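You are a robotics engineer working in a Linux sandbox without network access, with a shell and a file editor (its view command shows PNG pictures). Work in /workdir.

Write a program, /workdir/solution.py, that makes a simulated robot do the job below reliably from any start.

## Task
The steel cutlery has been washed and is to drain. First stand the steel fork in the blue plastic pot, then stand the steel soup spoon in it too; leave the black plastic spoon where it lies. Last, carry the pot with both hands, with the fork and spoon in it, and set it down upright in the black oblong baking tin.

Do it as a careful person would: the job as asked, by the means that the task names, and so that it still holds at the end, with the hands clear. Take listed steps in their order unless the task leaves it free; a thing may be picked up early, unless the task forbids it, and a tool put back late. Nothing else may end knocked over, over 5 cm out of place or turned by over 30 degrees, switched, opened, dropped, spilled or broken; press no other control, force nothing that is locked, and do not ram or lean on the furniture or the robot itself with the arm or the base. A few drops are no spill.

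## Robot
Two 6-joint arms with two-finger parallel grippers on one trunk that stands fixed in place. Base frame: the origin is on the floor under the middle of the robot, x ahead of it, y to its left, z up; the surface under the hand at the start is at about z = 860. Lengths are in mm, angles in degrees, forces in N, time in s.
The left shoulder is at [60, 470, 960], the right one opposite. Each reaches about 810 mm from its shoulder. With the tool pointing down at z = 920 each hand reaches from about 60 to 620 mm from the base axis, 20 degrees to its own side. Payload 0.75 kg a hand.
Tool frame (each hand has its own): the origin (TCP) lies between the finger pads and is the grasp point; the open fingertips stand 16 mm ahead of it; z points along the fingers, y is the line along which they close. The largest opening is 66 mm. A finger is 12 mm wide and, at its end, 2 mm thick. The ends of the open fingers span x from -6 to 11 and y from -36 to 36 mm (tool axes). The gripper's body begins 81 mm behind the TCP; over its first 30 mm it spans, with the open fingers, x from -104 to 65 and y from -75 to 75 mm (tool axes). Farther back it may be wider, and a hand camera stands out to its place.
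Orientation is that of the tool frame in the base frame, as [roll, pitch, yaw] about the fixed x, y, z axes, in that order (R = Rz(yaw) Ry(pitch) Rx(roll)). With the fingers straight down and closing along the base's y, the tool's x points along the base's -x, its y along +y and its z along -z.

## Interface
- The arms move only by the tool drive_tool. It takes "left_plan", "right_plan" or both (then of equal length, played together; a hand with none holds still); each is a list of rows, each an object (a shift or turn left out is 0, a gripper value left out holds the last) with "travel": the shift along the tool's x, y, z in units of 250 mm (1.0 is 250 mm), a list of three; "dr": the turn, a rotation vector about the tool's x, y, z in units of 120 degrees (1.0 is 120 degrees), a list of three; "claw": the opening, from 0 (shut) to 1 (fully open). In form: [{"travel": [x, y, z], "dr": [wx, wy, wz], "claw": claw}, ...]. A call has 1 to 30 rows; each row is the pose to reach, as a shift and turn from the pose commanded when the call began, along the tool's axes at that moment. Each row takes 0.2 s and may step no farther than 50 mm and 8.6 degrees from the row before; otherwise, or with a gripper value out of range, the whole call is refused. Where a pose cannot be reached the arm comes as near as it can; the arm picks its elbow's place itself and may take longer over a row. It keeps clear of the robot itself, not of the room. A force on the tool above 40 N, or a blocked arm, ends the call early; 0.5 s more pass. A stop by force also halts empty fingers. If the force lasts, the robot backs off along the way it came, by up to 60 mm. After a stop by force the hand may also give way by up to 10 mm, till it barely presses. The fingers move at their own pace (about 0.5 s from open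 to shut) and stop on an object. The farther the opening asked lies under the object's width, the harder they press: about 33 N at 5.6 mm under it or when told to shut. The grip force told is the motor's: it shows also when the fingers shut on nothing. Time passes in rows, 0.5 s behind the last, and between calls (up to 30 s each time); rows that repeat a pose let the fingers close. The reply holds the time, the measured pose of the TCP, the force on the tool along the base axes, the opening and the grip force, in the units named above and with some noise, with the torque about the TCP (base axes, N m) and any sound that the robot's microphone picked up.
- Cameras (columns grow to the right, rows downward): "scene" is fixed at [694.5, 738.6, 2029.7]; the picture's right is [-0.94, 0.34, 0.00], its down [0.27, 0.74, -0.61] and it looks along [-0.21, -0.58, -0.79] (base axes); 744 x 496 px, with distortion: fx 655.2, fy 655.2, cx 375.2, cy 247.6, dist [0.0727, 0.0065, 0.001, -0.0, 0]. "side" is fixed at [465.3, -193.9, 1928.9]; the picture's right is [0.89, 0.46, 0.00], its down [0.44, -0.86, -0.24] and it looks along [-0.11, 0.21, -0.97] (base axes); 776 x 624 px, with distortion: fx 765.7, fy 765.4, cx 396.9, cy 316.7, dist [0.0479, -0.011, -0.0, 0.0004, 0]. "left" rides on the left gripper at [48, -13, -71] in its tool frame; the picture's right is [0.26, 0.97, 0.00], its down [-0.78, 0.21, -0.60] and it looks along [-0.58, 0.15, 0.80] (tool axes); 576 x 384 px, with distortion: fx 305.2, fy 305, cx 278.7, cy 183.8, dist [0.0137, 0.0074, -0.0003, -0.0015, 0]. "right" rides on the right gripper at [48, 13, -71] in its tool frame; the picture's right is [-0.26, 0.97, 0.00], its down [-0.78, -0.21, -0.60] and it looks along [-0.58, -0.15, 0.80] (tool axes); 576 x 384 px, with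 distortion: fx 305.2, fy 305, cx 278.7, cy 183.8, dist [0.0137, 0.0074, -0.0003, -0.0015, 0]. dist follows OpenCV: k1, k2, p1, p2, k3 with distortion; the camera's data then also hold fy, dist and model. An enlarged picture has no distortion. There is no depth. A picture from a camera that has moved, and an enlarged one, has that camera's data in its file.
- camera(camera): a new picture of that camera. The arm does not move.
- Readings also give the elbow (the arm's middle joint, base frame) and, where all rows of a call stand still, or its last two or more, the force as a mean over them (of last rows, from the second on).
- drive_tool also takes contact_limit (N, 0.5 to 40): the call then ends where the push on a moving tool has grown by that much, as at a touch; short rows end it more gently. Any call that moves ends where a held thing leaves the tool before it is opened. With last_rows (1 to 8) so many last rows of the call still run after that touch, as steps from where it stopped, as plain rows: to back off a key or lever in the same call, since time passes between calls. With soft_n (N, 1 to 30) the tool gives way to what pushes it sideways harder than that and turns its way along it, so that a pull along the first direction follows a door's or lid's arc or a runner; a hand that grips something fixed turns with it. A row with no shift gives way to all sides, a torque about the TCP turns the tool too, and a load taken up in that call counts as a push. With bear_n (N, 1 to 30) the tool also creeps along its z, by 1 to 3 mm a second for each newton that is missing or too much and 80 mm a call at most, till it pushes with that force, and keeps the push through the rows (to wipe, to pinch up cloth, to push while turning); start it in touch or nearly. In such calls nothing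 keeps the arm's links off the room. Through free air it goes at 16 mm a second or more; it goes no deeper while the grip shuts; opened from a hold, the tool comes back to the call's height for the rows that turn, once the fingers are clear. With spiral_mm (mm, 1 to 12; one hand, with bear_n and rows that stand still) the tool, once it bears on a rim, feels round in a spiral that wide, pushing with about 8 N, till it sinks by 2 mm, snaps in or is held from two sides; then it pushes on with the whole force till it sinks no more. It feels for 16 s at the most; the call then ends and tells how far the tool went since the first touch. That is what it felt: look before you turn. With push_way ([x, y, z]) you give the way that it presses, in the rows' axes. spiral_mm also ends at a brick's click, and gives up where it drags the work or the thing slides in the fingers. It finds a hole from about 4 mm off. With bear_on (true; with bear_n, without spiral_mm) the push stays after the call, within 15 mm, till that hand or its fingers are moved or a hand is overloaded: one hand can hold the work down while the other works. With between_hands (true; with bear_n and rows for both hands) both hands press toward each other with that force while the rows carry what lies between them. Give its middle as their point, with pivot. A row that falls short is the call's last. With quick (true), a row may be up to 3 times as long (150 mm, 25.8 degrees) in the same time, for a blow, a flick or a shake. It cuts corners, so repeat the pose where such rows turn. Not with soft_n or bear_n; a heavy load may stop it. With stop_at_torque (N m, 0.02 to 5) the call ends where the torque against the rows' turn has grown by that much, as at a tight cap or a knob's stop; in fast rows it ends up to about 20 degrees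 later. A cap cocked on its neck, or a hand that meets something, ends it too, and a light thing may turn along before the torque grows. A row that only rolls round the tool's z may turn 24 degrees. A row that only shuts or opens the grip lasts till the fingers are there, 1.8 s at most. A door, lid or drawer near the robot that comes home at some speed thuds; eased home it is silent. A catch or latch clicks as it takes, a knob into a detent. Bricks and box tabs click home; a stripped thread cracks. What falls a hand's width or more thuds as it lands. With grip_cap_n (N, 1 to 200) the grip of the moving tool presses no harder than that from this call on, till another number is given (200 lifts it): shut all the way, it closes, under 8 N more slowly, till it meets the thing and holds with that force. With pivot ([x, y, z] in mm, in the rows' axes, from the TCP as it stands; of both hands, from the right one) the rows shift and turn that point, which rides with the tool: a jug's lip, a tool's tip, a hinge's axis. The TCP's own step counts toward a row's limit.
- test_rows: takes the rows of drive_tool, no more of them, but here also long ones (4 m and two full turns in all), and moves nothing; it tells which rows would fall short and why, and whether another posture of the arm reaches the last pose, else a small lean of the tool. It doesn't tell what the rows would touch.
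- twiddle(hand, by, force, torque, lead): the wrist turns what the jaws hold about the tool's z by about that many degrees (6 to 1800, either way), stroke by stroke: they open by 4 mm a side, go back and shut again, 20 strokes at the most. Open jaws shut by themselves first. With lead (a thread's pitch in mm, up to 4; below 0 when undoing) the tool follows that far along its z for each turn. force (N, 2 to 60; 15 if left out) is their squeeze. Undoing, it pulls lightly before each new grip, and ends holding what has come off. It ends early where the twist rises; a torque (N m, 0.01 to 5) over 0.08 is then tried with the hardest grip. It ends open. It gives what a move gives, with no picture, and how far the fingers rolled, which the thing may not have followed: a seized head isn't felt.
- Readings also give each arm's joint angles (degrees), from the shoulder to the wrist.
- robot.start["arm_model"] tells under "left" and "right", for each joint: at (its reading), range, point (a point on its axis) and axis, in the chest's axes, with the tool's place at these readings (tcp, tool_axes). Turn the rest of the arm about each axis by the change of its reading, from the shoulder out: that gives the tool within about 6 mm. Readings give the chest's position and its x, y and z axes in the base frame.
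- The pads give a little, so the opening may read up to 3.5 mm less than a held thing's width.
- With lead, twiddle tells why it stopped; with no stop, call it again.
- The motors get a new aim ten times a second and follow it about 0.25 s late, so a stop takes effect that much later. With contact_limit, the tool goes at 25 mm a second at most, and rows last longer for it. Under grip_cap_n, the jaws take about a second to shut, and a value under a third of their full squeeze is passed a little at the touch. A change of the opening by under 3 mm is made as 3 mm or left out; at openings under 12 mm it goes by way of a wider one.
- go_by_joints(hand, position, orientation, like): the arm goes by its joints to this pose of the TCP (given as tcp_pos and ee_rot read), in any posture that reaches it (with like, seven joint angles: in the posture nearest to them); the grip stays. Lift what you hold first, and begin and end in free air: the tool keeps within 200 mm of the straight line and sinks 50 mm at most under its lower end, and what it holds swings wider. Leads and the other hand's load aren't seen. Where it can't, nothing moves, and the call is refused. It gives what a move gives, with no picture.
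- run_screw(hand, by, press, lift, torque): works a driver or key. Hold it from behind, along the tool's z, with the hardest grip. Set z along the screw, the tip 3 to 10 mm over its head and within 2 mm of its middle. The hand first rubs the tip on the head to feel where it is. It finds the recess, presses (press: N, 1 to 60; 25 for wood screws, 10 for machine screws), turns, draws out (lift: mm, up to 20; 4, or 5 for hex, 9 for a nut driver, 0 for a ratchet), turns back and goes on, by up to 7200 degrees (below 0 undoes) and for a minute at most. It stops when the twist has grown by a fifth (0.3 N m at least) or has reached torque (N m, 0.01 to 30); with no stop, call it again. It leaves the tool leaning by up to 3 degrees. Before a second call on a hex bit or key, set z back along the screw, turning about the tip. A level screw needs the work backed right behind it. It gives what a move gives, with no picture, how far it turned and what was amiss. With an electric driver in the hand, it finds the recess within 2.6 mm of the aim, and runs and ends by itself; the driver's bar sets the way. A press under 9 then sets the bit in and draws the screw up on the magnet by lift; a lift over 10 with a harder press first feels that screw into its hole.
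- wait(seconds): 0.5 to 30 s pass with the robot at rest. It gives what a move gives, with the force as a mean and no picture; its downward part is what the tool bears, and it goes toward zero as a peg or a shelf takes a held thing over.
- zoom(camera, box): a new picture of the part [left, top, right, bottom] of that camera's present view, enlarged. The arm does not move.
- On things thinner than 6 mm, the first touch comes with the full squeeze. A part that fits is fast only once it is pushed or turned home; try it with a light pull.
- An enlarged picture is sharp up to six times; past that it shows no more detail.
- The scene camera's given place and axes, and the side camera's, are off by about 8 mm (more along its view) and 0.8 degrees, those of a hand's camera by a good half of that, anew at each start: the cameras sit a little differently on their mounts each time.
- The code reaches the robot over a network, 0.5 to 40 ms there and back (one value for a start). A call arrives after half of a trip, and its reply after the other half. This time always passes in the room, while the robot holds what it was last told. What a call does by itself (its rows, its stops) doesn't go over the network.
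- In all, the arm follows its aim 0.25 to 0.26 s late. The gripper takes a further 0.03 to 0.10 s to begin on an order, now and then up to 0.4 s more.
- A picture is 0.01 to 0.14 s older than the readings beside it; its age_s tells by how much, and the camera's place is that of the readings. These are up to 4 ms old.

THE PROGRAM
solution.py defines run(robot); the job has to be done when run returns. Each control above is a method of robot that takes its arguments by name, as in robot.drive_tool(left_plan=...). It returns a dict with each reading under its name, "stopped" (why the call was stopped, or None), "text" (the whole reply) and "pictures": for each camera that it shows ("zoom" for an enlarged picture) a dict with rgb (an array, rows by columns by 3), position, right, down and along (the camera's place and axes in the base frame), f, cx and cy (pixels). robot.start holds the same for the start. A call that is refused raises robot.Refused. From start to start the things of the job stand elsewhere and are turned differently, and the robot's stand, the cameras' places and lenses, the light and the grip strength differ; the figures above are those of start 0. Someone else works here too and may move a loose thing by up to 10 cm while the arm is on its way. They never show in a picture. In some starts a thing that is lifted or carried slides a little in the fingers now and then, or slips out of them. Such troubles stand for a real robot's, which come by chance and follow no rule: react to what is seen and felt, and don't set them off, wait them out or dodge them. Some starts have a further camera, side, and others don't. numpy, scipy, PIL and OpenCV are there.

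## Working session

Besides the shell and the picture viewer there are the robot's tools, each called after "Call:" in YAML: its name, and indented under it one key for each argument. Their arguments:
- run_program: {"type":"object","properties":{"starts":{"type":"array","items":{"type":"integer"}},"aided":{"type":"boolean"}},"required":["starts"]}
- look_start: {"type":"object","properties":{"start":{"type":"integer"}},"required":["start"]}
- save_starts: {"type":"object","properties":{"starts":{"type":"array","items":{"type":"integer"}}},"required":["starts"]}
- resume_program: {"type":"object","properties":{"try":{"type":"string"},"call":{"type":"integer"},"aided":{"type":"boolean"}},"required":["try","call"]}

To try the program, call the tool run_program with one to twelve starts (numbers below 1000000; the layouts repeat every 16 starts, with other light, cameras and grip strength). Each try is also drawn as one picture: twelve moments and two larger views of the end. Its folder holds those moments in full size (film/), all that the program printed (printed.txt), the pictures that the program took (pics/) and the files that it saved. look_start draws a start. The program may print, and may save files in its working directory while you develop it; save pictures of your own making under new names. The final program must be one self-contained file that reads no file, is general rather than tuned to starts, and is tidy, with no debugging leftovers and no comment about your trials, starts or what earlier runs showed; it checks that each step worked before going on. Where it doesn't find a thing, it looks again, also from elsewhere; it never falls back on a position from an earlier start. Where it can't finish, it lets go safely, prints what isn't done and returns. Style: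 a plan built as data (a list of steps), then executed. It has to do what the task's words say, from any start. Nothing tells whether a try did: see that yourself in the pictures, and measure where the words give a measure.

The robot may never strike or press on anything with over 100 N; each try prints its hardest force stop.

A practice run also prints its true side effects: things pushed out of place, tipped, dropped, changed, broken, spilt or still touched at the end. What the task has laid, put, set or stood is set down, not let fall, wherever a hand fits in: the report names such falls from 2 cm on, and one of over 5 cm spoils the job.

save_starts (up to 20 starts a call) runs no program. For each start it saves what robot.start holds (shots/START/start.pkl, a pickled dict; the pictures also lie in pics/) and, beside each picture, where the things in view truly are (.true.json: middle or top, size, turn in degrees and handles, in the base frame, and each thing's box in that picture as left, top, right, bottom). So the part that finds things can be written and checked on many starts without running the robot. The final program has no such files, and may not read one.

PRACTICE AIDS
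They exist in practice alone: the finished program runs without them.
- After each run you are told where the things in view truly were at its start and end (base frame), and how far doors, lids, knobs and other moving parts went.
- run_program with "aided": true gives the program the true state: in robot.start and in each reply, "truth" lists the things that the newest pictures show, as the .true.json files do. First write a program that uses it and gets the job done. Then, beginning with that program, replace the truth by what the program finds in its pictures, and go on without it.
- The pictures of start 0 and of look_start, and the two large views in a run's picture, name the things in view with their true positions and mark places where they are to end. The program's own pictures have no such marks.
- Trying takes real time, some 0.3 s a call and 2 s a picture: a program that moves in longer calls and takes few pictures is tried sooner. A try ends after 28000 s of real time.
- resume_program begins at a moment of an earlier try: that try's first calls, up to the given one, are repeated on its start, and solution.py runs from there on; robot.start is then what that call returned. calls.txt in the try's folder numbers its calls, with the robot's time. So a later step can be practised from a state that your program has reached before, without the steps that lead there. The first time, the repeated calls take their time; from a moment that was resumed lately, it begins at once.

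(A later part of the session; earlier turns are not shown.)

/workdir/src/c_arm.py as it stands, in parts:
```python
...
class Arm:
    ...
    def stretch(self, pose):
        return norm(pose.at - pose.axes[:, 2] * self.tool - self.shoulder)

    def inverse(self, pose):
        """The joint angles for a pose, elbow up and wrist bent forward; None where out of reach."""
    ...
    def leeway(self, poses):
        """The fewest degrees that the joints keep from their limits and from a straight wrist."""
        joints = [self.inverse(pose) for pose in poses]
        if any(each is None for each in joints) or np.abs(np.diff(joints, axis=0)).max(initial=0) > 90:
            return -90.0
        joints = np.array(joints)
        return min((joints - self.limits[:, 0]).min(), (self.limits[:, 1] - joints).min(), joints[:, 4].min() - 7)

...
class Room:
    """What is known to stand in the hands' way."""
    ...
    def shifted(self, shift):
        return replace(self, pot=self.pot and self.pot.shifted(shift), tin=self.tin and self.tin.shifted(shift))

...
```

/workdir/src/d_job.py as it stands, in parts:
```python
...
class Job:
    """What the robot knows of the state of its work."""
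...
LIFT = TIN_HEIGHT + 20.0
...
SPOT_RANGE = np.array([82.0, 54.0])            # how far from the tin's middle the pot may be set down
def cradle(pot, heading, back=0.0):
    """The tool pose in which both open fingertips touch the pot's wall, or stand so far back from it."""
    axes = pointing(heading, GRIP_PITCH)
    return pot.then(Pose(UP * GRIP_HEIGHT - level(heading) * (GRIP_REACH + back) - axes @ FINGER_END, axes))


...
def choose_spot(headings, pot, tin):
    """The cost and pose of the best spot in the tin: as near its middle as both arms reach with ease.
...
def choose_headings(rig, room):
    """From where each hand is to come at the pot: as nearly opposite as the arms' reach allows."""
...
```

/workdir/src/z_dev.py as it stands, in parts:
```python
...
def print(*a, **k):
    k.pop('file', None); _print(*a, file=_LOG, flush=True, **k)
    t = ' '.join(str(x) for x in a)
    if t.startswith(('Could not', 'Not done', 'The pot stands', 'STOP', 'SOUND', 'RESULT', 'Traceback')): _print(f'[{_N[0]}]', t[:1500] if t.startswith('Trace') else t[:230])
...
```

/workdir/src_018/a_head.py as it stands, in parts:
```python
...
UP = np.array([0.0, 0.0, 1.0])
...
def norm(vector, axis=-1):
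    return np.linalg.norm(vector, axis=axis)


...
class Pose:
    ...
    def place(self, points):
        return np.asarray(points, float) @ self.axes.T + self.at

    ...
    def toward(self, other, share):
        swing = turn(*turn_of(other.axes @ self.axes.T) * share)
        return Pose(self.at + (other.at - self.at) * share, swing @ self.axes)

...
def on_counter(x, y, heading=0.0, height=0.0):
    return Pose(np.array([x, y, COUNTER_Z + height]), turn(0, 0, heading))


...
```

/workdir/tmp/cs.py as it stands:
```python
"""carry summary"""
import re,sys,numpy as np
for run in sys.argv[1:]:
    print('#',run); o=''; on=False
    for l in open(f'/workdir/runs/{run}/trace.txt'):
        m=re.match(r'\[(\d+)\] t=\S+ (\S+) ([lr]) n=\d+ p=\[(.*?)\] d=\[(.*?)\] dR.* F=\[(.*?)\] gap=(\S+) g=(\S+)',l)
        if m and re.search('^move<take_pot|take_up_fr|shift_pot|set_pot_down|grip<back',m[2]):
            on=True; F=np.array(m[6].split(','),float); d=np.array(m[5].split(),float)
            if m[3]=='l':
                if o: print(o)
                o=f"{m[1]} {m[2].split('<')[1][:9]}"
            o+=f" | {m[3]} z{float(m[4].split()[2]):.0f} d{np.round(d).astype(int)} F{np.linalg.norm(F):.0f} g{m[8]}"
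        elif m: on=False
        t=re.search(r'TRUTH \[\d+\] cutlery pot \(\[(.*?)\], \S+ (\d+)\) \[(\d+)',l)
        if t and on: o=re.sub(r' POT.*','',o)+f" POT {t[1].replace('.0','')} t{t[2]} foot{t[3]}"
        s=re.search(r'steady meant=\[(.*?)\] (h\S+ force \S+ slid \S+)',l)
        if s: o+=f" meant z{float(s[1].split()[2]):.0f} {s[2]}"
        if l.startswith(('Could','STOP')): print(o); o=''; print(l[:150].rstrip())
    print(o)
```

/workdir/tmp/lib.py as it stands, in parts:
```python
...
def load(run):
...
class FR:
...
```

```bash
cd /workdir && python3 tmp/cs.py 018_start3 023_start19 019_start19 2>&1 | grep -v '^$' | cut -c1-170 | awk '/^#/{n=0} {n++; if(n<24) print}'
```

```text
# 018_start3
158 take_pot | l z958 d[ 2  2 -1] F18 g1.4 | r z947 d[ 2 -4 -3] F19 g2.8
159 take_pot | l z958 d[ 2  0 -1] F16 g3.3 | r z948 d[ 2 -1 -2] F18 g3.3
160 take_pot | l z958 d[ 2  0 -1] F17 g3.2 | r z948 d[ 2  0 -2] F18 g3.6
161 take_pot | l z958 d[ 2  0 -1] F16 g2.7 | r z948 d[ 2  0 -2] F18 g4.0
162 shift_pot | l z963 d[ 1  1 -3] F16 g2.8 | r z954 d[ 0  0 -3] F16 g3.4 POT 304, -33, 922 t2 foot862 meant z868 h0 force 12.0 slid 2.4
165 shift_pot | l z972 d[ 1  0 -3] F12 g3.6 | r z965 d[ 1  0 -2] F13 g3.5 POT 304, -33, 926 t3 foot865 meant z875 h0 force 12.0 slid 7.8
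STOP time: 232.9 | left_tcp_pos: [265.7, -5.6, 980.0] | left_ee_rot: [-178.5, 64.6, 112.1] | left_contact_force: [1.6, -1.6, 3.4] | left_wrist_torque:
168 shift_pot | l z980 d[0 0 0] F4 g1.2 | r z974 d[ 0 -1  0] F3 g1.1
Could not set the pot down in the tin: stopped in row 4 (left hand): the held thing left the tool; the commanded pose is now the measured one.
169 shift_pot | l z1004 d[-8 -8 13] F10 g0.0 | r z994 d[-7  7 10] F10 g0.1 POT 281, -37, 918 t0 foot860
172 back_away | l z1005 d[-4 -5 14] F13 g0.0 | r z995 d[-1  4 10] F11 g0.1
Could not set the pot down in the tin: the pot is no longer between the hands.
Could not see the pot stand in the tin: it stands elsewhere.
205 take_pot | l z952 d[ 5  3 -2] F16 g2.0 | r z949 d[ 1 -2 -1] F17 g9.8
STOP time: 304.8 | left_tcp_pos: [249.6, -4.4, 952.2] | left_ee_rot: [-179.1, 64.3, 101.4] | left_contact_force: [-1.4, 3.3, -1.0] | left_wrist_torque
206 take_pot | l z952 d[0 0 1] F4 g1.2 | r z949 d[0 0 0] F3 g1.4
Could not take the pot in both hands: stopped in row 2 (right hand): the held thing left the tool; the commanded pose is now the measured one.
207 shift_pot | l z971 d[ 1 -2  9] F14 g2.9 | r z957 d[ 0  0 -1] F17 g3.4 POT 280, -35, 930 t7 foot865 meant z868 h0 force 12.0 slid 1.0
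210 shift_pot | l z976 d[ 2 -2 11] F15 g3.5 | r z965 d[ 2 -1 -1] F22 g3.6 POT 280, -37, 937 t5 foot874 meant z875 h0 force 12.0 slid -0.8
213 shift_pot | l z982 d[2 0 5] F18 g4.1 | r z981 d[3 0 3] F20 g4.0 POT 280, -40, 947 t3 foot887 meant z888 h0 force 12.0 slid 0.6
216 shift_pot | l z998 d[2 0 8] F17 g3.6 | r z992 d[ 2 -1  2] F17 g3.4 POT 278, -38, 961 t2 foot902 meant z902 h0 force 12.0 slid 0.4
219 shift_pot | l z1010 d[1 0 8] F15 g3.8 | r z1006 d[ 1 -1  3] F18 g3.0 POT 276, -38, 973 t2 foot914 meant z915 h0 force 12.0 slid 0.8
# 023_start19
Could not stand the fork in the pot: this grip on the fork will not do.
Could not pick up the fork: the fork is no longer under the hand.
250 take_pot | l z951 d[ 5  3 -1] F16 g1.4 | r z947 d[ 2 -2 -3] F16 g2.2
251 take_pot | l z952 d[ 4  0 -1] F22 g4.8 | r z949 d[ 3  1 -1] F19 g5.1
252 take_pot | l z952 d[4 0 0] F27 g4.9 | r z949 d[ 3  1 -1] F19 g5.0
253 take_pot | l z952 d[4 0 0] F21 g5.6 | r z949 d[ 4  0 -1] F17 g5.3
254 take_up_f | l z952 d[ 2  0 -3] F19 g4.2 | r z952 d[ 3  0 -1] F19 g5.6
255 take_up_f | l z952 d[ 2  0 -6] F20 g3.8 | r z954 d[2 0 1] F18 g4.8
256 take_up_f | l z954 d[ 2  0 -6] F18 g4.4 | r z954 d[3 0 1] F17 g4.7
257 shift_pot | l z968 d[ 1 -1  1] F19 g4.0 | r z955 d[ 1 -1 -5] F22 g5.8 POT 303, -33, 931 t9 foot866 meant z867 h0 force 17.0 slid -3.3
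260 shift_pot | l z980 d[ 1 -2  7] F17 g3.5 | r z958 d[  0   0 -10] F20 g4.8 POT 302, -32, 938 t15 foot869 meant z876 h0 force 17.0 slid 0.3
263 shift_pot | l z985 d[ 0 -1  6] F17 g4.2 | r z971 d[  0  -2 -12] F23 g4.5 POT 301, -35, 947 t9 foot882 meant z888 h0 force 17.0 slid -1.9
266 shift_pot | l z982 d[-2 -1 -8] F17 g3.0 | r z1006 d[1 0 5] F13 g3.7 POT 298, -46, 965 t19 foot893 meant z903 h0 force 17.0 slid -1.8
269 shift_pot | l z992 d[ -1   0 -15] F19 g3.9 | r z1016 d[1 1 9] F16 g5.1 POT 299, -45, 975 t20 foot903 meant z915 h0 force 17.0 slid -2.5
272 shift_pot | l z1018 d[0 0 5] F25 g4.9 | r z994 d[-1 -1 -7] F26 g5.6 POT 327, -28, 974 t18 foot903 meant z915 h1 force 17.0 slid 1.9
275 shift_pot | l z1012 d[0 0 4] F29 g5.7 | r z1001 d[ 0 -2 -7] F29 g6.8 POT 351, -37, 976 t9 foot911 meant z915 h3 force 17.0 slid -1.9
278 shift_pot | l z995 d[-2  0 -8] F29 g5.3 | r z1011 d[0 0 2] F24 g5.5 POT 373, -47, 976 t15 foot904 meant z915 h4 force 17.0 slid -6.5
281 shift_pot | l z998 d[-1  1 -7] F30 g5.4 | r z1008 d[0 0 2] F25 g5.7 POT 401, -44, 975 t8 foot908 meant z915 h5 force 17.0 slid -5.6
284 shift_pot | l z1005 d[ 0  1 -1] F30 g5.3 | r z1004 d[ 0  0 -3] F26 g5.9 POT 428, -41, 975 t3 foot915 meant z915 h7 force 17.0 slid -2.8
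287 shift_pot | l z1001 d[ 0  1 -4] F30 g4.4 | r z1008 d[0 1 0] F26 g5.7 POT 451, -48, 977 t8 foot911 meant z915 h8 force 17.0 slid -4.7
290 shift_pot | l z998 d[-2  0 -7] F29 g4.3 | r z1009 d[-1  0  2] F23 g4.2 POT 475, -52, 975 t9 foot909 meant z915 h10 force 16.6 slid -5.1
293 shift_pot | l z1005 d[-1 -1 -1] F30 g4.3 | r z1004 d[-1 -1 -2] F27 g5.3 POT 503, -48, 976 t3 foot915 meant z915 h11 force 17.0 slid -2.6
# 019_start19
Could not stand the fork in the pot: this grip on the fork will not do.
Could not pick up the fork: the fork is not where it was seen.
Could not pick up the fork: the fork is not where it was seen.
Could not pick up the fork: the fork is not where it was seen.
Could not pick up the fork: the fork is not where it was seen.
Could not stand the spoon in the pot: the spoon has swung in the fingers.
Could not stand the spoon in the pot: this grip on the spoon will not do.
346 take_pot | l z951 d[ 6  2 -1] F19 g2.2 | r z948 d[ 3 -3 -2] F17 g1.8
347 take_pot | l z951 d[ 4  0 -1] F19 g3.4 | r z948 d[ 3  0 -2] F12 g4.2
348 take_pot | l z951 d[ 4  0 -1] F18 g3.1 | r z948 d[ 4  0 -2] F12 g4.1
349 take_pot | l z951 d[ 4  0 -1] F18 g3.5 | r z948 d[ 4  0 -2] F16 g3.6
350 take_up_f | l z951 d[ 3  0 -4] F14 g3.3 | r z953 d[3 1 0] F12 g3.4
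351 take_up_f | l z953 d[ 3  1 -5] F16 g3.4 | r z954 d[3 1 0] F13 g3.5
352 shift_pot | l z961 d[ 1  1 -3] F16 g2.4 | r z956 d[ 1  0 -4] F18 g2.4 POT 303, -36, 927 t3 foot867 meant z867 h0 force 12.0 slid -5.0
355 shift_pot | l z973 d[ 3  1 -2] F15 g3.3 | r z964 d[ 2  1 -3] F13 g2.8 POT 304, -37, 937 t5 foot875 meant z876 h0 force 12.0 slid -4.7
358 shift_pot | l z986 d[1 0 0] F15 g2.3 | r z972 d[ 0  0 -6] F15 g2.8 POT 301, -36, 947 t11 foot880 meant z888 h0 force 12.0 slid -1.8
361 shift_pot | l z1001 d[ 0 -1  0] F13 g2.3 | r z989 d[ 0 -2 -6] F15 g2.4 POT 299, -39, 963 t8 foot899 meant z903 h0 force 12.0 slid -4.0
364 shift_pot | l z1010 d[ 0  0 -1] F12 g3.1 | r z1002 d[ 0 -1 -5] F15 g2.0 POT 299, -38, 974 t6 foot912 meant z915 h0 force 12.0 slid -4.4
367 shift_pot | l z1012 d[0 0 0] F10 g3.3 | r z1002 d[ 0 -1 -5] F11 g3.2 POT 296, -39, 974 t5 foot911 meant z915 h0 force 12.0 slid -4.0
370 shift_pot | l z1014 d[-1 -1  2] F23 g3.1 | r z1004 d[-1 -1 -4] F22 g3.3 POT 323, -41, 975 t5 foot912 meant z915 h1 force 12.0 slid -2.8
373 shift_pot | l z1014 d[-1 -2  2] F22 g2.6 | r z1004 d[ 0 -2 -3] F22 g3.1 POT 349, -45, 976 t5 foot913 meant z915 h3 force 12.0 slid -2.5
376 shift_pot | l z1015 d[-2 -1  2] F22 g2.8 | r z1003 d[-1  0 -3] F22 g3.0 POT 374, -45, 975 t6 foot913 meant z915 h4 force 12.0 slid 1.1
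```

```bash
cd /workdir && cat > tmp/reach.py <<'P'
import sys; sys.path.insert(0,'/workdir/tmp')
from lib import *
def truths(s):
    t={}
    for c in ['scene','side','left','right']:
        f=f'shots/{s}/pics/000_{c}.true.json'
        if os.path.exists(f):
            for th in json.load(open(f))['things']: t[th['name']]=th
    return t
if __name__=='__main__':
  for s in range(16):
    r=FR(pickle.load(open(f'shots/{s}/start.pkl','rb'))); t=truths(s); job=Job(r); rig=job.rig
    pot=on_counter(*t['cutlery pot']['centre'][:2]); tin=on_counter(*t['pie tin']['centre'][:2],t['pie tin']['yaw'])
    grid=np.array(list(product(np.linspace(-1,1,21),np.linspace(-1,1,21))))
    pl=tin.place(np.pad(grid*SPOT_RANGE,((0,0),(0,1))))
    L,R=rig.arms.values()
    dl,dr=(norm((pl-a.shoulder)[:,:2]) for a in (L,R))
    i=np.maximum(dl,dr).argmin()
    print(s,'pot',pot.at[:2],'tin',tin.at[:2],round(tin.heading),'best',pl[i,:2],round(dl[i]),round(dr[i]),'| pot dist',[round(norm((pot.at-a.shoulder)[:2])) for a in (L,R)])
  print(L.upper,L.fore,L.tool,L.shoulder,R.shoulder,L.limits)
P
python3 tmp/reach.py
```

```text
0 pot [372.  57.] tin [631.  47.] 99 best [584.1  -1.9] 705 703 | pot dist [517, 613]
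1 pot [374. 100.] tin [620.  81.] 101 best [581.1  -1.7] 703 700 | pot dist [485, 651]
2 pot [376.  50.] tin [610.  13.] 0 best [528.    2.2] 662 665 | pot dist [526, 609]
3 pot [302. -37.] tin [646. -33.] 78 best [598.3   2.3] 713 716 | pot dist [562, 496]
4 pot [356.   0.] tin [554. -65.] -95 best [505.2  -3.1] 650 645 | pot dist [556, 555]
5 pot [265. 132.] tin [571.  24.] -86 best [518.3   3.9] 653 659 | pot dist [395, 636]
6 pot [387.  50.] tin [575. -36.] 88 best [522.2  -1.3] 660 658 | pot dist [532, 614]
7 pot [353.  50.] tin [596. 170.] -67 best [578.3  73.4] 653 751 | pot dist [512, 597]
8 pot [388.  50.] tin [597. 175.] -88 best [545.9  91.2] 616 742 | pot dist [533, 615]
9 pot [387. 103.] tin [594.  80.] -90 best [540.  -2.] 673 670 | pot dist [492, 660]
10 pot [386. 129.] tin [605. 119.] -90 best [551.  37.] 655 706 | pot dist [472, 682]
11 pot [275.  99.] tin [636.  95.] -88 best [584.9  11.2] 697 712 | pot dist [429, 608]
12 pot [381. 177.] tin [632. 204.] -82 best [589.9 115.3] 638 790 | pot dist [435, 722]
13 pot [353.  50.] tin [603.  39.] 86 best [546.3   1.9] 675 678 | pot dist [512, 597]
14 pot [366.  50.] tin [588.  65.] 104 best [547.5   4.2] 674 680 | pot dist [520, 603]
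15 pot [386. -48.] tin [611. -80.] -95 best [563.6  -1.8] 690 688 | pot dist [612, 533]
305.8215492734284 300.0174328268276 199.7182765797863 [ 59.9 469.9 960.1] [  59.9 -470.1  960.1] [[-175.  175.]
 [-104.   70.]
 [   2.  178.]
 [-175.  175.]
 [-105.  126.]
 [-175.  175.]]
```

```bash
cd /workdir && for r in runs/01[1-9]_* runs/023_*; do echo "## $r: $(grep -v '^\[[0-9]*\] STOP' $r/printed.txt | grep -v 'cannot find the pot' | sed 's/Could not //; s/; the commanded pose.*//; s/(the readings.*//' | cut -c1-105 | uniq | head -7 | tr '\n' '|')"; done
```

```text
## runs/011_start1: [14] pick up the fork: stopped in row 9 (left hand): the force on the tool passed its limit at 49 N |[120] pick up the spoon: stopped in row 6 (right hand): the held thing left the tool|[121] stand the spoon in the pot: the spoon is not in the hand.|[270] The pot stands in the tin with the fork and the spoon in it.|
## runs/011_start3: [12] pick up the fork: the pot has been moved.|[118] stand the spoon in the pot: the pot is not under the hand.|[130] stand the spoon in the pot: the pot is not under the hand.|[138] stand the spoon in the pot: the pot is not under the hand.|[146] stand the spoon in the pot: the pot is not under the hand.|[154] stand the spoon in the pot: the pot is not under the hand.|[166] stand the spoon in the pot: the pot is not under the hand.|
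## runs/011_start4: [68] stand the fork in the pot: the fork lies beside the pot.|[78] pick up the fork: no hand can get at the handle.|[84] pick up the fork: no hand can get at the handle.|[94] pick up the fork: no hand can get at the handle.|[100] pick up the fork: no hand can get at the handle.|[110] pick up the fork: no hand can get at the handle.|[110] Not done: pick up the fork; stand the fork in the pot; pick up the spoon; stand the spoon in the po|
## runs/011_start5: [14] pick up the fork: the fork is no longer under the hand.|[26] pick up the fork: the fork is no longer under the hand.|[38] pick up the fork: the fork is no longer under the hand.|[51] pick up the fork: the fork is no longer under the hand.|[63] pick up the fork: the fork is no longer under the hand.|[75] pick up the fork: the fork is no longer under the hand.|[78] Not done: pick up the fork; stand the fork in the pot; pick up the spoon; stand the spoon in the pot|
## runs/011_start6: [80] stand the fork in the pot: the fork lies beside the pot.|[89] pick up the fork: the fork is not where it was seen.|[100] pick up the fork: the fork is not where it was seen.|[101] SOUND ['heard: thud']|[120] pick up the fork: the fork is not where it was seen.|[131] pick up the fork: the fork is not where it was seen.|[143] pick up the fork: the fork is not where it was seen.|
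## runs/011_start7: [192] set the pot down in the tin: stopped in row 2 (right hand): the held thing left the tool|[193] set the pot down in the tin: stopped in row 21 (right hand): the force on the tool passed its limit|[204] set the pot down in the tin: the right hand cannot reach that far.|[236] Not done: set the pot down in the tin.|
## runs/011_start8: [118] stand the spoon in the pot: the pot is not under the hand.|[127] stand the spoon in the pot: the pot is not under the hand.|[233] The pot stands in the tin with the fork and the spoon in it.|
## runs/011_start9: [14] pick up the fork: the fork is no longer under the hand.|[48] stand the fork in the pot: stopped in row 6 (left hand): the held thing left the tool|[49] stand the fork in the pot: the fork is not in the hand.|[73] pick up the fork: stopped in row 2 (left hand): the force on the tool passed its limit at 40 N |[106] pick up the fork: stopped in row 6 (left hand): the held thing left the tool|[107] stand the fork in the pot: the fork is not in the hand.|[136] pick up the fork: stopped in row 2 (left hand): the force on the tool passed its limit at 42 N |
## runs/012_start3: [108] pick up the spoon: stopped in row 7 (right hand): the held thing left the tool|[109] stand the spoon in the pot: the spoon is not in the hand.|[182] stand the spoon in the pot: the spoon lies beside the pot.|[300] set the pot down in the tin: the pot is no longer between the hands.|[310] see the pot stand in the tin: it stands elsewhere.|[354] set the pot down in the tin: the pot is no longer between the hands.|[364] see the pot stand in the tin: it stands elsewhere.|
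## runs/012_start4: [179] set the pot down in the tin: stopped in row 4 (right hand): the held thing left the tool|[184] set the pot down in the tin: the pot is no longer between the hands.|[194] see the pot stand in the tin: it stands elsewhere.|[289] set the pot down in the tin: stopped in row 2 (right hand): the held thing left the tool|[299] The pot stands in the tin with the fork and the spoon in it.|
## runs/012_start5: [166] take the pot in both hands: stopped in row 7 (left hand): the held thing left the tool|[257] The pot stands in the tin with the fork and the spoon in it.|
## runs/012_start7: [113] stand the spoon in the pot: the pot is not under the hand.|[192] set the pot down in the tin: the pot is no longer between the hands.|[202] see the pot stand in the tin: it stands elsewhere.|[240] set the pot down in the tin: the pot is no longer between the hands.|[250] see the pot stand in the tin: it stands elsewhere.|[290] set the pot down in the tin: the pot is no longer between the hands.|[300] see the pot stand in the tin: it stands elsewhere.|
## runs/013_start7: start t 236.9 [330.1  93.  957. ] F[-5.7  9.3  2. ] gap66.0 g0.1 | [329.6   0.7 942.1] F[ -7.3 -11.4   2.|claw t 238.4 [329.8  92.9 956.8] F[-7.6  7.7  0.6] gap61.9 g0.0 | [329.8   1.4 942. ] F[ -7.  -10.2   2.8|      ["left joints allow a turn about the tool's z of: [30.0, -310.0]", "right joints allow a turn about|squeeze t 242.0 [336.1  87.4 951.7] F[-7.8 19.4  1.8] gap63.2 g4.2 | [336.7   7.3 940. ] F[ -7.1 -21.    |      ["left joints allow a turn about the tool's z of: [30.0, -320.0]", "right joints allow a turn about|       [([358.0, 50.0, 919.0], 2)]|wait t 244.6 [336.6  87.5 951.6] F[-5.9 18.4  1.6] gap63.2 g4.8 | [337.3   7.2 939.9] F[ -6.1 -19.7   2.3|
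## runs/014_start7: [116] The pot stands in the tin with the fork and the spoon in it.|
## runs/015_start10: [249] The pot stands in the tin with the fork and the spoon in it.|
## runs/015_start11: [216] set the pot down in the tin: the tin has been moved.|[267] The pot stands in the tin with the fork and the spoon in it.|
## runs/015_start12: [258] The pot stands in the tin with the fork and the spoon in it.|
## runs/015_start13: [202] set the pot down in the tin: the tin has been moved.|[259] The pot stands in the tin with the fork and the spoon in it.|
## runs/015_start3: [74] stand the fork in the pot: the fork lies beside the pot.|[77] pick up the fork: no hand can get at the handle.|[81] pick up the fork: no hand can get at the handle.|[84] pick up the fork: no hand can get at the handle.|[88] pick up the fork: no hand can get at the handle.|[91] pick up the fork: no hand can get at the handle.|[95] pick up the fork: no hand can get at the handle.|
## runs/015_start6: [40] stand the fork in the pot: stopped in row 6 (left hand): the held thing left the tool|[41] stand the fork in the pot: the fork is not in the hand.|[301] The pot stands in the tin with the fork and the spoon in it.|
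## runs/016_start0: [42] stand the fork in the pot: stopped in row 7 (left hand): the held thing left the tool|[50] stand the fork in the pot: the fork lies beside the pot.|[97] stand the fork in the pot: the fork has swung in the fingers.|[134] stand the fork in the pot: this grip on the fork will not do.|[250] stand the spoon in the pot: the spoon has swung in the fingers.|[288] stand the spoon in the pot: this grip on the spoon will not do.|[336] stand the spoon in the pot: the right hand cannot reach that far.|
## runs/016_start12: [35] pick up the fork: stopped in row 7 (left hand): the held thing left the tool|[36] stand the fork in the pot: the fork is not in the hand.|[77] stand the fork in the pot: the fork has swung in the fingers.|[92] stand the fork in the pot: stopped in row 4 (left hand): the held thing left the tool|[93] stand the fork in the pot: the fork is not in the hand.|[124] pick up the fork: stopped in row 5 (left hand): the held thing left the tool|[125] stand the fork in the pot: the fork is not in the hand.|
## runs/017_start12: 0 41.6 [291.4, 286.3, 876.9] 11.8 29.4 None [([291.0, 232.0, 863.0], 1, [857.0, 868.0])]|1 42.3 [289.4, 287.9, 883.0] 11.8 29.4 None [([289.0, 233.0, 869.0], 2, [863.0, 874.0])]|2 43.1 [289.5, 287.6, 891.7] 11.8 29.4 None [([289.0, 233.0, 877.0], 2, [872.0, 882.0])]|3 44.6 [289.3, 287.6, 901.7] 0.0 22.6 stopped in row 1 (left hand): the held thing left the tool|4 45.3 [286.5, 289.5, 902.9] 0.0 23.1 None [([288.0, 236.0, 863.0], 1, [857.0, 868.0])]|5 46.0 [286.9, 289.3, 911.6] 0.0 22.7 None [([288.0, 236.0, 863.0], 1, [857.0, 868.0])]|6 46.8 [286.9, 289.2, 920.8] 0.0 23.2 None [([288.0, 236.0, 863.0], 1, [857.0, 868.0])]|
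## runs/018_start14: [248] The pot stands in the tin with the fork and the spoon in it.|
## runs/018_start15: [16] pick up the fork: the fork is no longer under the hand.|[46] pick up the fork: stopped in row 8 (left hand): the held thing left the tool|[47] stand the fork in the pot: the fork is not in the hand.|[280] The pot stands in the tin with the fork and the spoon in it.|
## runs/018_start3: [168] set the pot down in the tin: stopped in row 4 (left hand): the held thing left the tool|[173] set the pot down in the tin: the pot is no longer between the hands.|[184] see the pot stand in the tin: it stands elsewhere.|[206] take the pot in both hands: stopped in row 2 (right hand): the held thing left the tool|[302] The pot stands in the tin with the fork and the spoon in it.|
## runs/018_start4: [242] The pot stands in the tin with the fork and the spoon in it.|
## runs/018_start7: [254] The pot stands in the tin with the fork and the spoon in it.|
## runs/019_start19: [73] stand the fork in the pot: this grip on the fork will not do.|[81] pick up the fork: the fork is not where it was seen.|[89] pick up the fork: the fork is not where it was seen.|[97] pick up the fork: the fork is not where it was seen.|[105] pick up the fork: the fork is not where it was seen.|[218] stand the spoon in the pot: the spoon has swung in the fingers.|[247] stand the spoon in the pot: this grip on the spoon will not do.|
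## runs/019_start21: [94] pick up the spoon: stopped in row 6 (right hand): the held thing left the tool|[95] stand the spoon in the pot: the spoon is not in the hand.|[297] The pot stands in the tin with the fork and the spoon in it.|
## runs/019_start24: [197] set the pot down in the tin: stopped in row 4 (left hand): the held thing left the tool|[260] The pot stands in the tin with the fork and the spoon in it.|
## runs/019_start7: [221] set the pot down in the tin: the pot is no longer between the hands.|[231] The pot stands in the tin with the fork and the spoon in it.|
## runs/023_start19: [73] stand the fork in the pot: this grip on the fork will not do.|[90] pick up the fork: the fork is no longer under the hand.|[355] The pot stands in the tin with the fork and the spoon in it.|
## runs/023_start23: [31] pick up the fork: stopped in row 7 (left hand): the held thing left the tool|[32] stand the fork in the pot: the fork is not in the hand.|[275] set the pot down in the tin: stopped in row 6 (right hand): the force on the tool passed its limit |[296] set the pot down in the tin: the pot is no longer between the hands.|[612] Not done: see the pot stand in the tin.|
## runs/023_start24: [14] pick up the fork: the fork is no longer under the hand.|[56] stand the fork in the pot: the fork has swung in the fingers.|[86] stand the fork in the pot: this grip on the fork will not do.|[207] SOUND ['heard: thud']|[207] stand the spoon in the pot: stopped in row 4 (right hand): the held thing left the tool|[208] stand the spoon in the pot: the spoon is not in the hand.|[366] set the pot down in the tin: stopped in row 6 (left hand): the held thing left the tool|
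## runs/023_start3: [99] stand the spoon in the pot: stopped in row 5 (right hand): the held thing left the tool|[100] stand the spoon in the pot: the spoon is not in the hand.|[214] lift the pot: stopped in row 4 (left hand): the held thing left the tool|[228] set the pot down in the tin: the pot is no longer between the hands.|[238] see the pot stand in the tin: it stands elsewhere.|[335] The pot stands in the tin with the fork and the spoon in it.|
## runs/023_start40: [230] set the pot down in the tin: stopped in row 1 (right hand): the held thing left the tool|[239] set the pot down in the tin: the pot is no longer between the hands.|[288] see the pot stand in the tin: it stands elsewhere.|[315] take the pot in both hands: the pot is not before the left hand.|[372] take the pot in both hands: the pot is not before the left hand.|[408] take the pot in both hands: the pot is not before the left hand.|[444] take the pot in both hands: the pot is not before the left hand.|
## runs/023_start7: [15] pick up the fork: the fork is no longer under the hand.|[242] set the pot down in the tin: stopped in row 7 (right hand): the force on the tool passed its limit |[261] set the pot down in the tin: the pot is no longer between the hands.|[577] Not done: see the pot stand in the tin.|
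```

```bash
cd /workdir && python3 tmp/cs.py 015_start12 017_start12 011_start8 2>&1 | grep -v '^$' | cut -c1-170 | head -90
```

```text
# 015_start12
165 take_pot | l z955 d[1 2 0] F17 g1.4 | r z966 d[ 2 -3  0] F25 g1.1
166 take_pot | l z955 d[2 0 0] F19 g2.9 | r z966 d[1 0 0] F20 g3.4
167 take_pot | l z955 d[2 0 0] F18 g3.1 | r z966 d[2 0 0] F20 g3.5
168 take_pot | l z955 d[2 0 0] F18 g3.1 | r z966 d[2 0 0] F20 g2.8
169 shift_pot | l z959 d[ 0  0 -3] F19 g2.5 | r z968 d[ 0  0 -6] F14 g3.7 POT 382, 178, 920 t2 foot861 meant z868 h0 force 12.0 slid 1.9
172 shift_pot | l z968 d[ 0  0 -4] F19 g1.7 | r z977 d[ 0  0 -7] F14 g3.8 POT 382, 178, 929 t2 foot869 meant z875 h0 force 12.0 slid -0.8
175 shift_pot | l z983 d[ 0  0 -2] F16 g3.3 | r z994 d[-1  0 -8] F14 g3.7 POT 382, 179, 945 t1 foot887 meant z888 h0 force 12.0 slid -0.4
178 shift_pot | l z995 d[ 0  0 -3] F14 g4.6 | r z1013 d[-1  0 -5] F15 g5.5 POT 382, 177, 961 t5 foot898 meant z902 h0 force 12.0 slid 0.4
181 shift_pot | l z1008 d[-1  0 -4] F12 g6.8 | r z1030 d[-3  2  0] F12 g14.5 POT 382, 174, 976 t10 foot908 meant z915 h0 force 12.0 slid 3.2
184 shift_pot | l z1009 d[-2  0 -5] F21 g6.8 | r z1031 d[-3  1  3] F25 g13.1 POT 408, 167, 977 t10 foot909 meant z915 h-4 force 12.0 slid 2.6
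187 shift_pot | l z1008 d[-2  0 -6] F21 g7.5 | r z1030 d[-1  1  5] F24 g12.8 POT 435, 160, 977 t10 foot909 meant z915 h-7 force 12.0 slid 2.3
190 shift_pot | l z1009 d[-1  1 -7] F23 g6.7 | r z1030 d[-1  1  7] F17 g13.0 POT 460, 152, 977 t10 foot909 meant z915 h-11 force 12.0 slid 3.4
193 shift_pot | l z1011 d[-1  2 -7] F22 g7.4 | r z1025 d[0 0 5] F29 g8.1 POT 485, 147, 975 t4 foot914 meant z915 h-15 force 12.0 slid 3.1
196 shift_pot | l z1013 d[-1  1 -5] F22 g8.5 | r z1020 d[-1  0  2] F29 g7.4 POT 509, 140, 975 t2 foot916 meant z915 h-19 force 12.0 slid 2.1
199 shift_pot | l z1014 d[-1  0 -4] F23 g7.9 | r z1016 d[-1  0 -1] F29 g6.9 POT 534, 132, 974 t4 foot912 meant z915 h-22 force 12.0 slid 1.9
202 shift_pot | l z1015 d[-2  1 -2] F21 g7.6 | r z1016 d[-1  0 -3] F33 g7.6 POT 560, 124, 975 t5 foot912 meant z915 h-26 force 12.0 slid 1.9
205 shift_pot | l z1015 d[-1  0 -2] F24 g8.3 | r z1015 d[-1  0 -4] F37 g7.5 POT 587, 115, 974 t5 foot912
209 shift_pot | l z1009 d[0 0 0] F11 g7.9 | r z1010 d[-1  0 -4] F8 g7.3 POT 587, 114, 969 t4 foot907 meant z908 h-30 force 8.9 slid 2.1
212 shift_pot | l z1000 d[0 0 0] F12 g7.5 | r z1002 d[ 0  0 -5] F8 g7.6 POT 587, 114, 960 t4 foot899 meant z900 h-30 force 10.9 slid 2.0
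216 shift_pot | l z990 d[-1  0  0] F13 g7.8 | r z992 d[ 0  0 -5] F9 g7.5 POT 586, 114, 950 t4 foot889 meant z890 h-30 force 12.0 slid 2.3
219 shift_pot | l z978 d[ 0  0 -1] F14 g7.6 | r z981 d[ 0  0 -7] F9 g8.0 POT 586, 114, 939 t4 foot878
223 shift_pot | l z976 d[-1  0  0] F13 g7.5 | r z977 d[ 0  0 -7] F9 g7.0 POT 586, 115, 936 t4 foot874 meant z876 h-30 force 12.0 slid 1.9
226 shift_pot | l z973 d[0 0 1] F13 g8.1 | r z975 d[ 0  0 -6] F8 g6.9 POT 586, 114, 933 t4 foot872 meant z872 h-30 force 12.0 slid 1.8
229 shift_pot | l z968 d[-1  0  1] F13 g8.3 | r z970 d[ 0  0 -8] F14 g7.7 POT 586, 115, 928 t4 foot867 meant z868 h-30 force 12.0 slid 2.0
232 shift_pot | l z963 d[0 0 0] F13 g7.9 | r z968 d[ 0  0 -6] F9 g7.8 POT 587, 113, 924 t2 foot865 meant z864 h-30 force 12.0 slid 2.2
235 shift_pot | l z961 d[0 0 2] F15 g7.8 | r z966 d[ 0  0 -4] F11 g7.3 POT 586, 113, 923 t2 foot863 meant z860 h-30 force 12.0 slid 2.2
238 shift_pot | l z960 d[1 1 6] F16 g7.7 | r z966 d[1 0 1] F11 g6.5 POT 587, 113, 922 t1 foot864 meant z856 h-30 force 12.0 slid 2.1
241 shift_pot | l z958 d[ 2  0 10] F16 g9.0 | r z964 d[2 1 7] F14 g6.9 POT 588, 113, 922 t0 foot864 meant z852 h-30 force 12.0 slid 1.5
244 shift_pot | l z955 d[ 3  0 15] F18 g8.9 | r z963 d[ 3  1 15] F13 g7.2 meant z848 h-30 force 12.0 slid -0.4
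247 back_away | l z941 d[-1 -1  1] F5 g0.0 | r z949 d[-1  0  1] F5 g0.1
# 017_start12
Traceback (most recent call last):
  File "/workdir/tmp/cs.py", line 5, in <module>
    for l in open(f'/workdir/runs/{run}/trace.txt'):
             ~~~~^^^^^^^^^^^^^^^^^^^^^^^^^^^^^^^^^^
FileNotFoundError: [Errno 2] No such file or directory: '/workdir/runs/017_start12/trace.txt'
```

```bash
cd /workdir && cat > tmp/tp4.py <<'P'
import sys; sys.path.insert(0,'/workdir/tmp')
import lib
from lib import *
from reach import truths
for s in (0,3,5,7,8,10,11,12,15):
    r=FR(pickle.load(open(f'shots/{s}/start.pkl','rb'))); t=truths(s); job=Job(r); rig=job.rig
    room=Room(on_counter(*t['cutlery pot']['centre'][:2]),on_counter(*t['pie tin']['centre'][:2],t['pie tin']['yaw']))
    o=f'{s:2d}'
    for p in (58,65,72,78):
        lib.GRIP_PITCH=p
        try: h=choose_headings(rig,room)
        except Setback: o+=' | none'; continue
        c,spot=choose_spot(h,room.pot,room.tin)
        st=[round(a.stretch(cradle(spot.shifted(LIFT*UP),x))) for a,x in h.items()]
        way=[room.pot.toward(spot, share).shifted(LIFT * UP) for share in np.linspace(0, 1, 6)] + [spot]
        lw=[round(a.leeway([cradle(q,x) for q in way])) for a,x in h.items()]
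        o+=f' | p{p} {list(h.values())} tw{spot.heading:.0f} {np.round(room.tin.inverse().place(spot.at)[:2])} {st} {lw}'
    print(o)
P
python3 tmp/tp4.py
```

```text
 0 | p58 [-90, 40] tw15 [ 0. 54.] [536, 539] [32, 7] | p65 [-70, 70] tw0 [-20.  54.] [520, 538] [20, 8] | p72 [-80, 70] tw0 [ 0. 54.] [527, 533] [28, 15] | p78 [-80, 70] tw0 [ 0. 54.] [519, 524] [27, 23]
 3 | p58 [-40, 90] tw-15 [-21.  54.] [549, 545] [5, 31] | p65 [-80, 70] tw15 [-41.  54.] [554, 553] [16, 11] | p72 [-70, 70] tw0 [20. 54.] [531, 529] [14, 20] | p78 [-80, 70] tw15 [-41.  54.] [531, 537] [22, 16]
 5 | p58 [-70, 90] tw-15 [  0. -36.] [536, 530] [14, 20] | p65 [-70, 90] tw-15 [  0. -36.] [523, 514] [17, 19] | p72 [-80, 80] tw0 [ 20. -18.] [521, 523] [29, 12] | p78 [-80, 80] tw0 [  0. -18.] [503, 524] [27, 20]
 7 | p58 [-90, 40] tw15 [ 82. -54.] [524, 562] [35, 8] | p65 [-70, 80] tw-15 [ 62. -54.] [530, 562] [18, 17] | p72 [-70, 80] tw-15 [ 62. -54.] [521, 548] [25, 17] | p78 [-70, 80] tw-15 [ 62. -54.] [515, 538] [26, 18]
 8 | p58 [-70, 80] tw-15 [ 82. -54.] [519, 561] [19, 20] | p65 [-70, 80] tw-15 [ 82. -54.] [508, 544] [21, 14] | p72 [-90, 70] tw0 [ 82. -54.] [517, 538] [30, 17] | p78 [-90, 70] tw0 [ 82. -54.] [512, 529] [28, 23]
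10 | p58 [-60, 80] tw-15 [ 82. -54.] [515, 531] [14, 20] | p65 [-70, 80] tw-15 [ 62. -54.] [524, 526] [31, 17] | p72 [-70, 80] tw-15 [ 41. -36.] [524, 538] [29, 18] | p78 [-90, 70] tw0 [ 41. -54.] [520, 525] [26, 16]
11 | p58 [-90, 40] tw15 [ 62. -54.] [545, 539] [30, 6] | p65 [-70, 80] tw-15 [ 41. -54.] [555, 548] [14, 9] | p72 [-70, 80] tw-15 [ 41. -54.] [545, 534] [23, 15] | p78 [-70, 80] tw-15 [ 20. -54.] [532, 536] [20, 20]
12 | none | p65 [-50, 90] tw-30 [ 82. -54.] [525, 584] [10, 14] | p72 [-50, 90] tw-30 [ 82. -54.] [515, 570] [20, 10] | p78 [-70, 80] tw-15 [ 82. -54.] [528, 568] [25, 16]
15 | p58 [-70, 70] tw0 [-62. -54.] [537, 523] [11, 18] | p65 [-70, 80] tw0 [-41. -54.] [530, 525] [11, 32] | p72 [-70, 80] tw0 [-41. -36.] [532, 529] [17, 28] | p78 [-70, 80] tw0 [-41. -36.] [523, 522] [25, 26]
```

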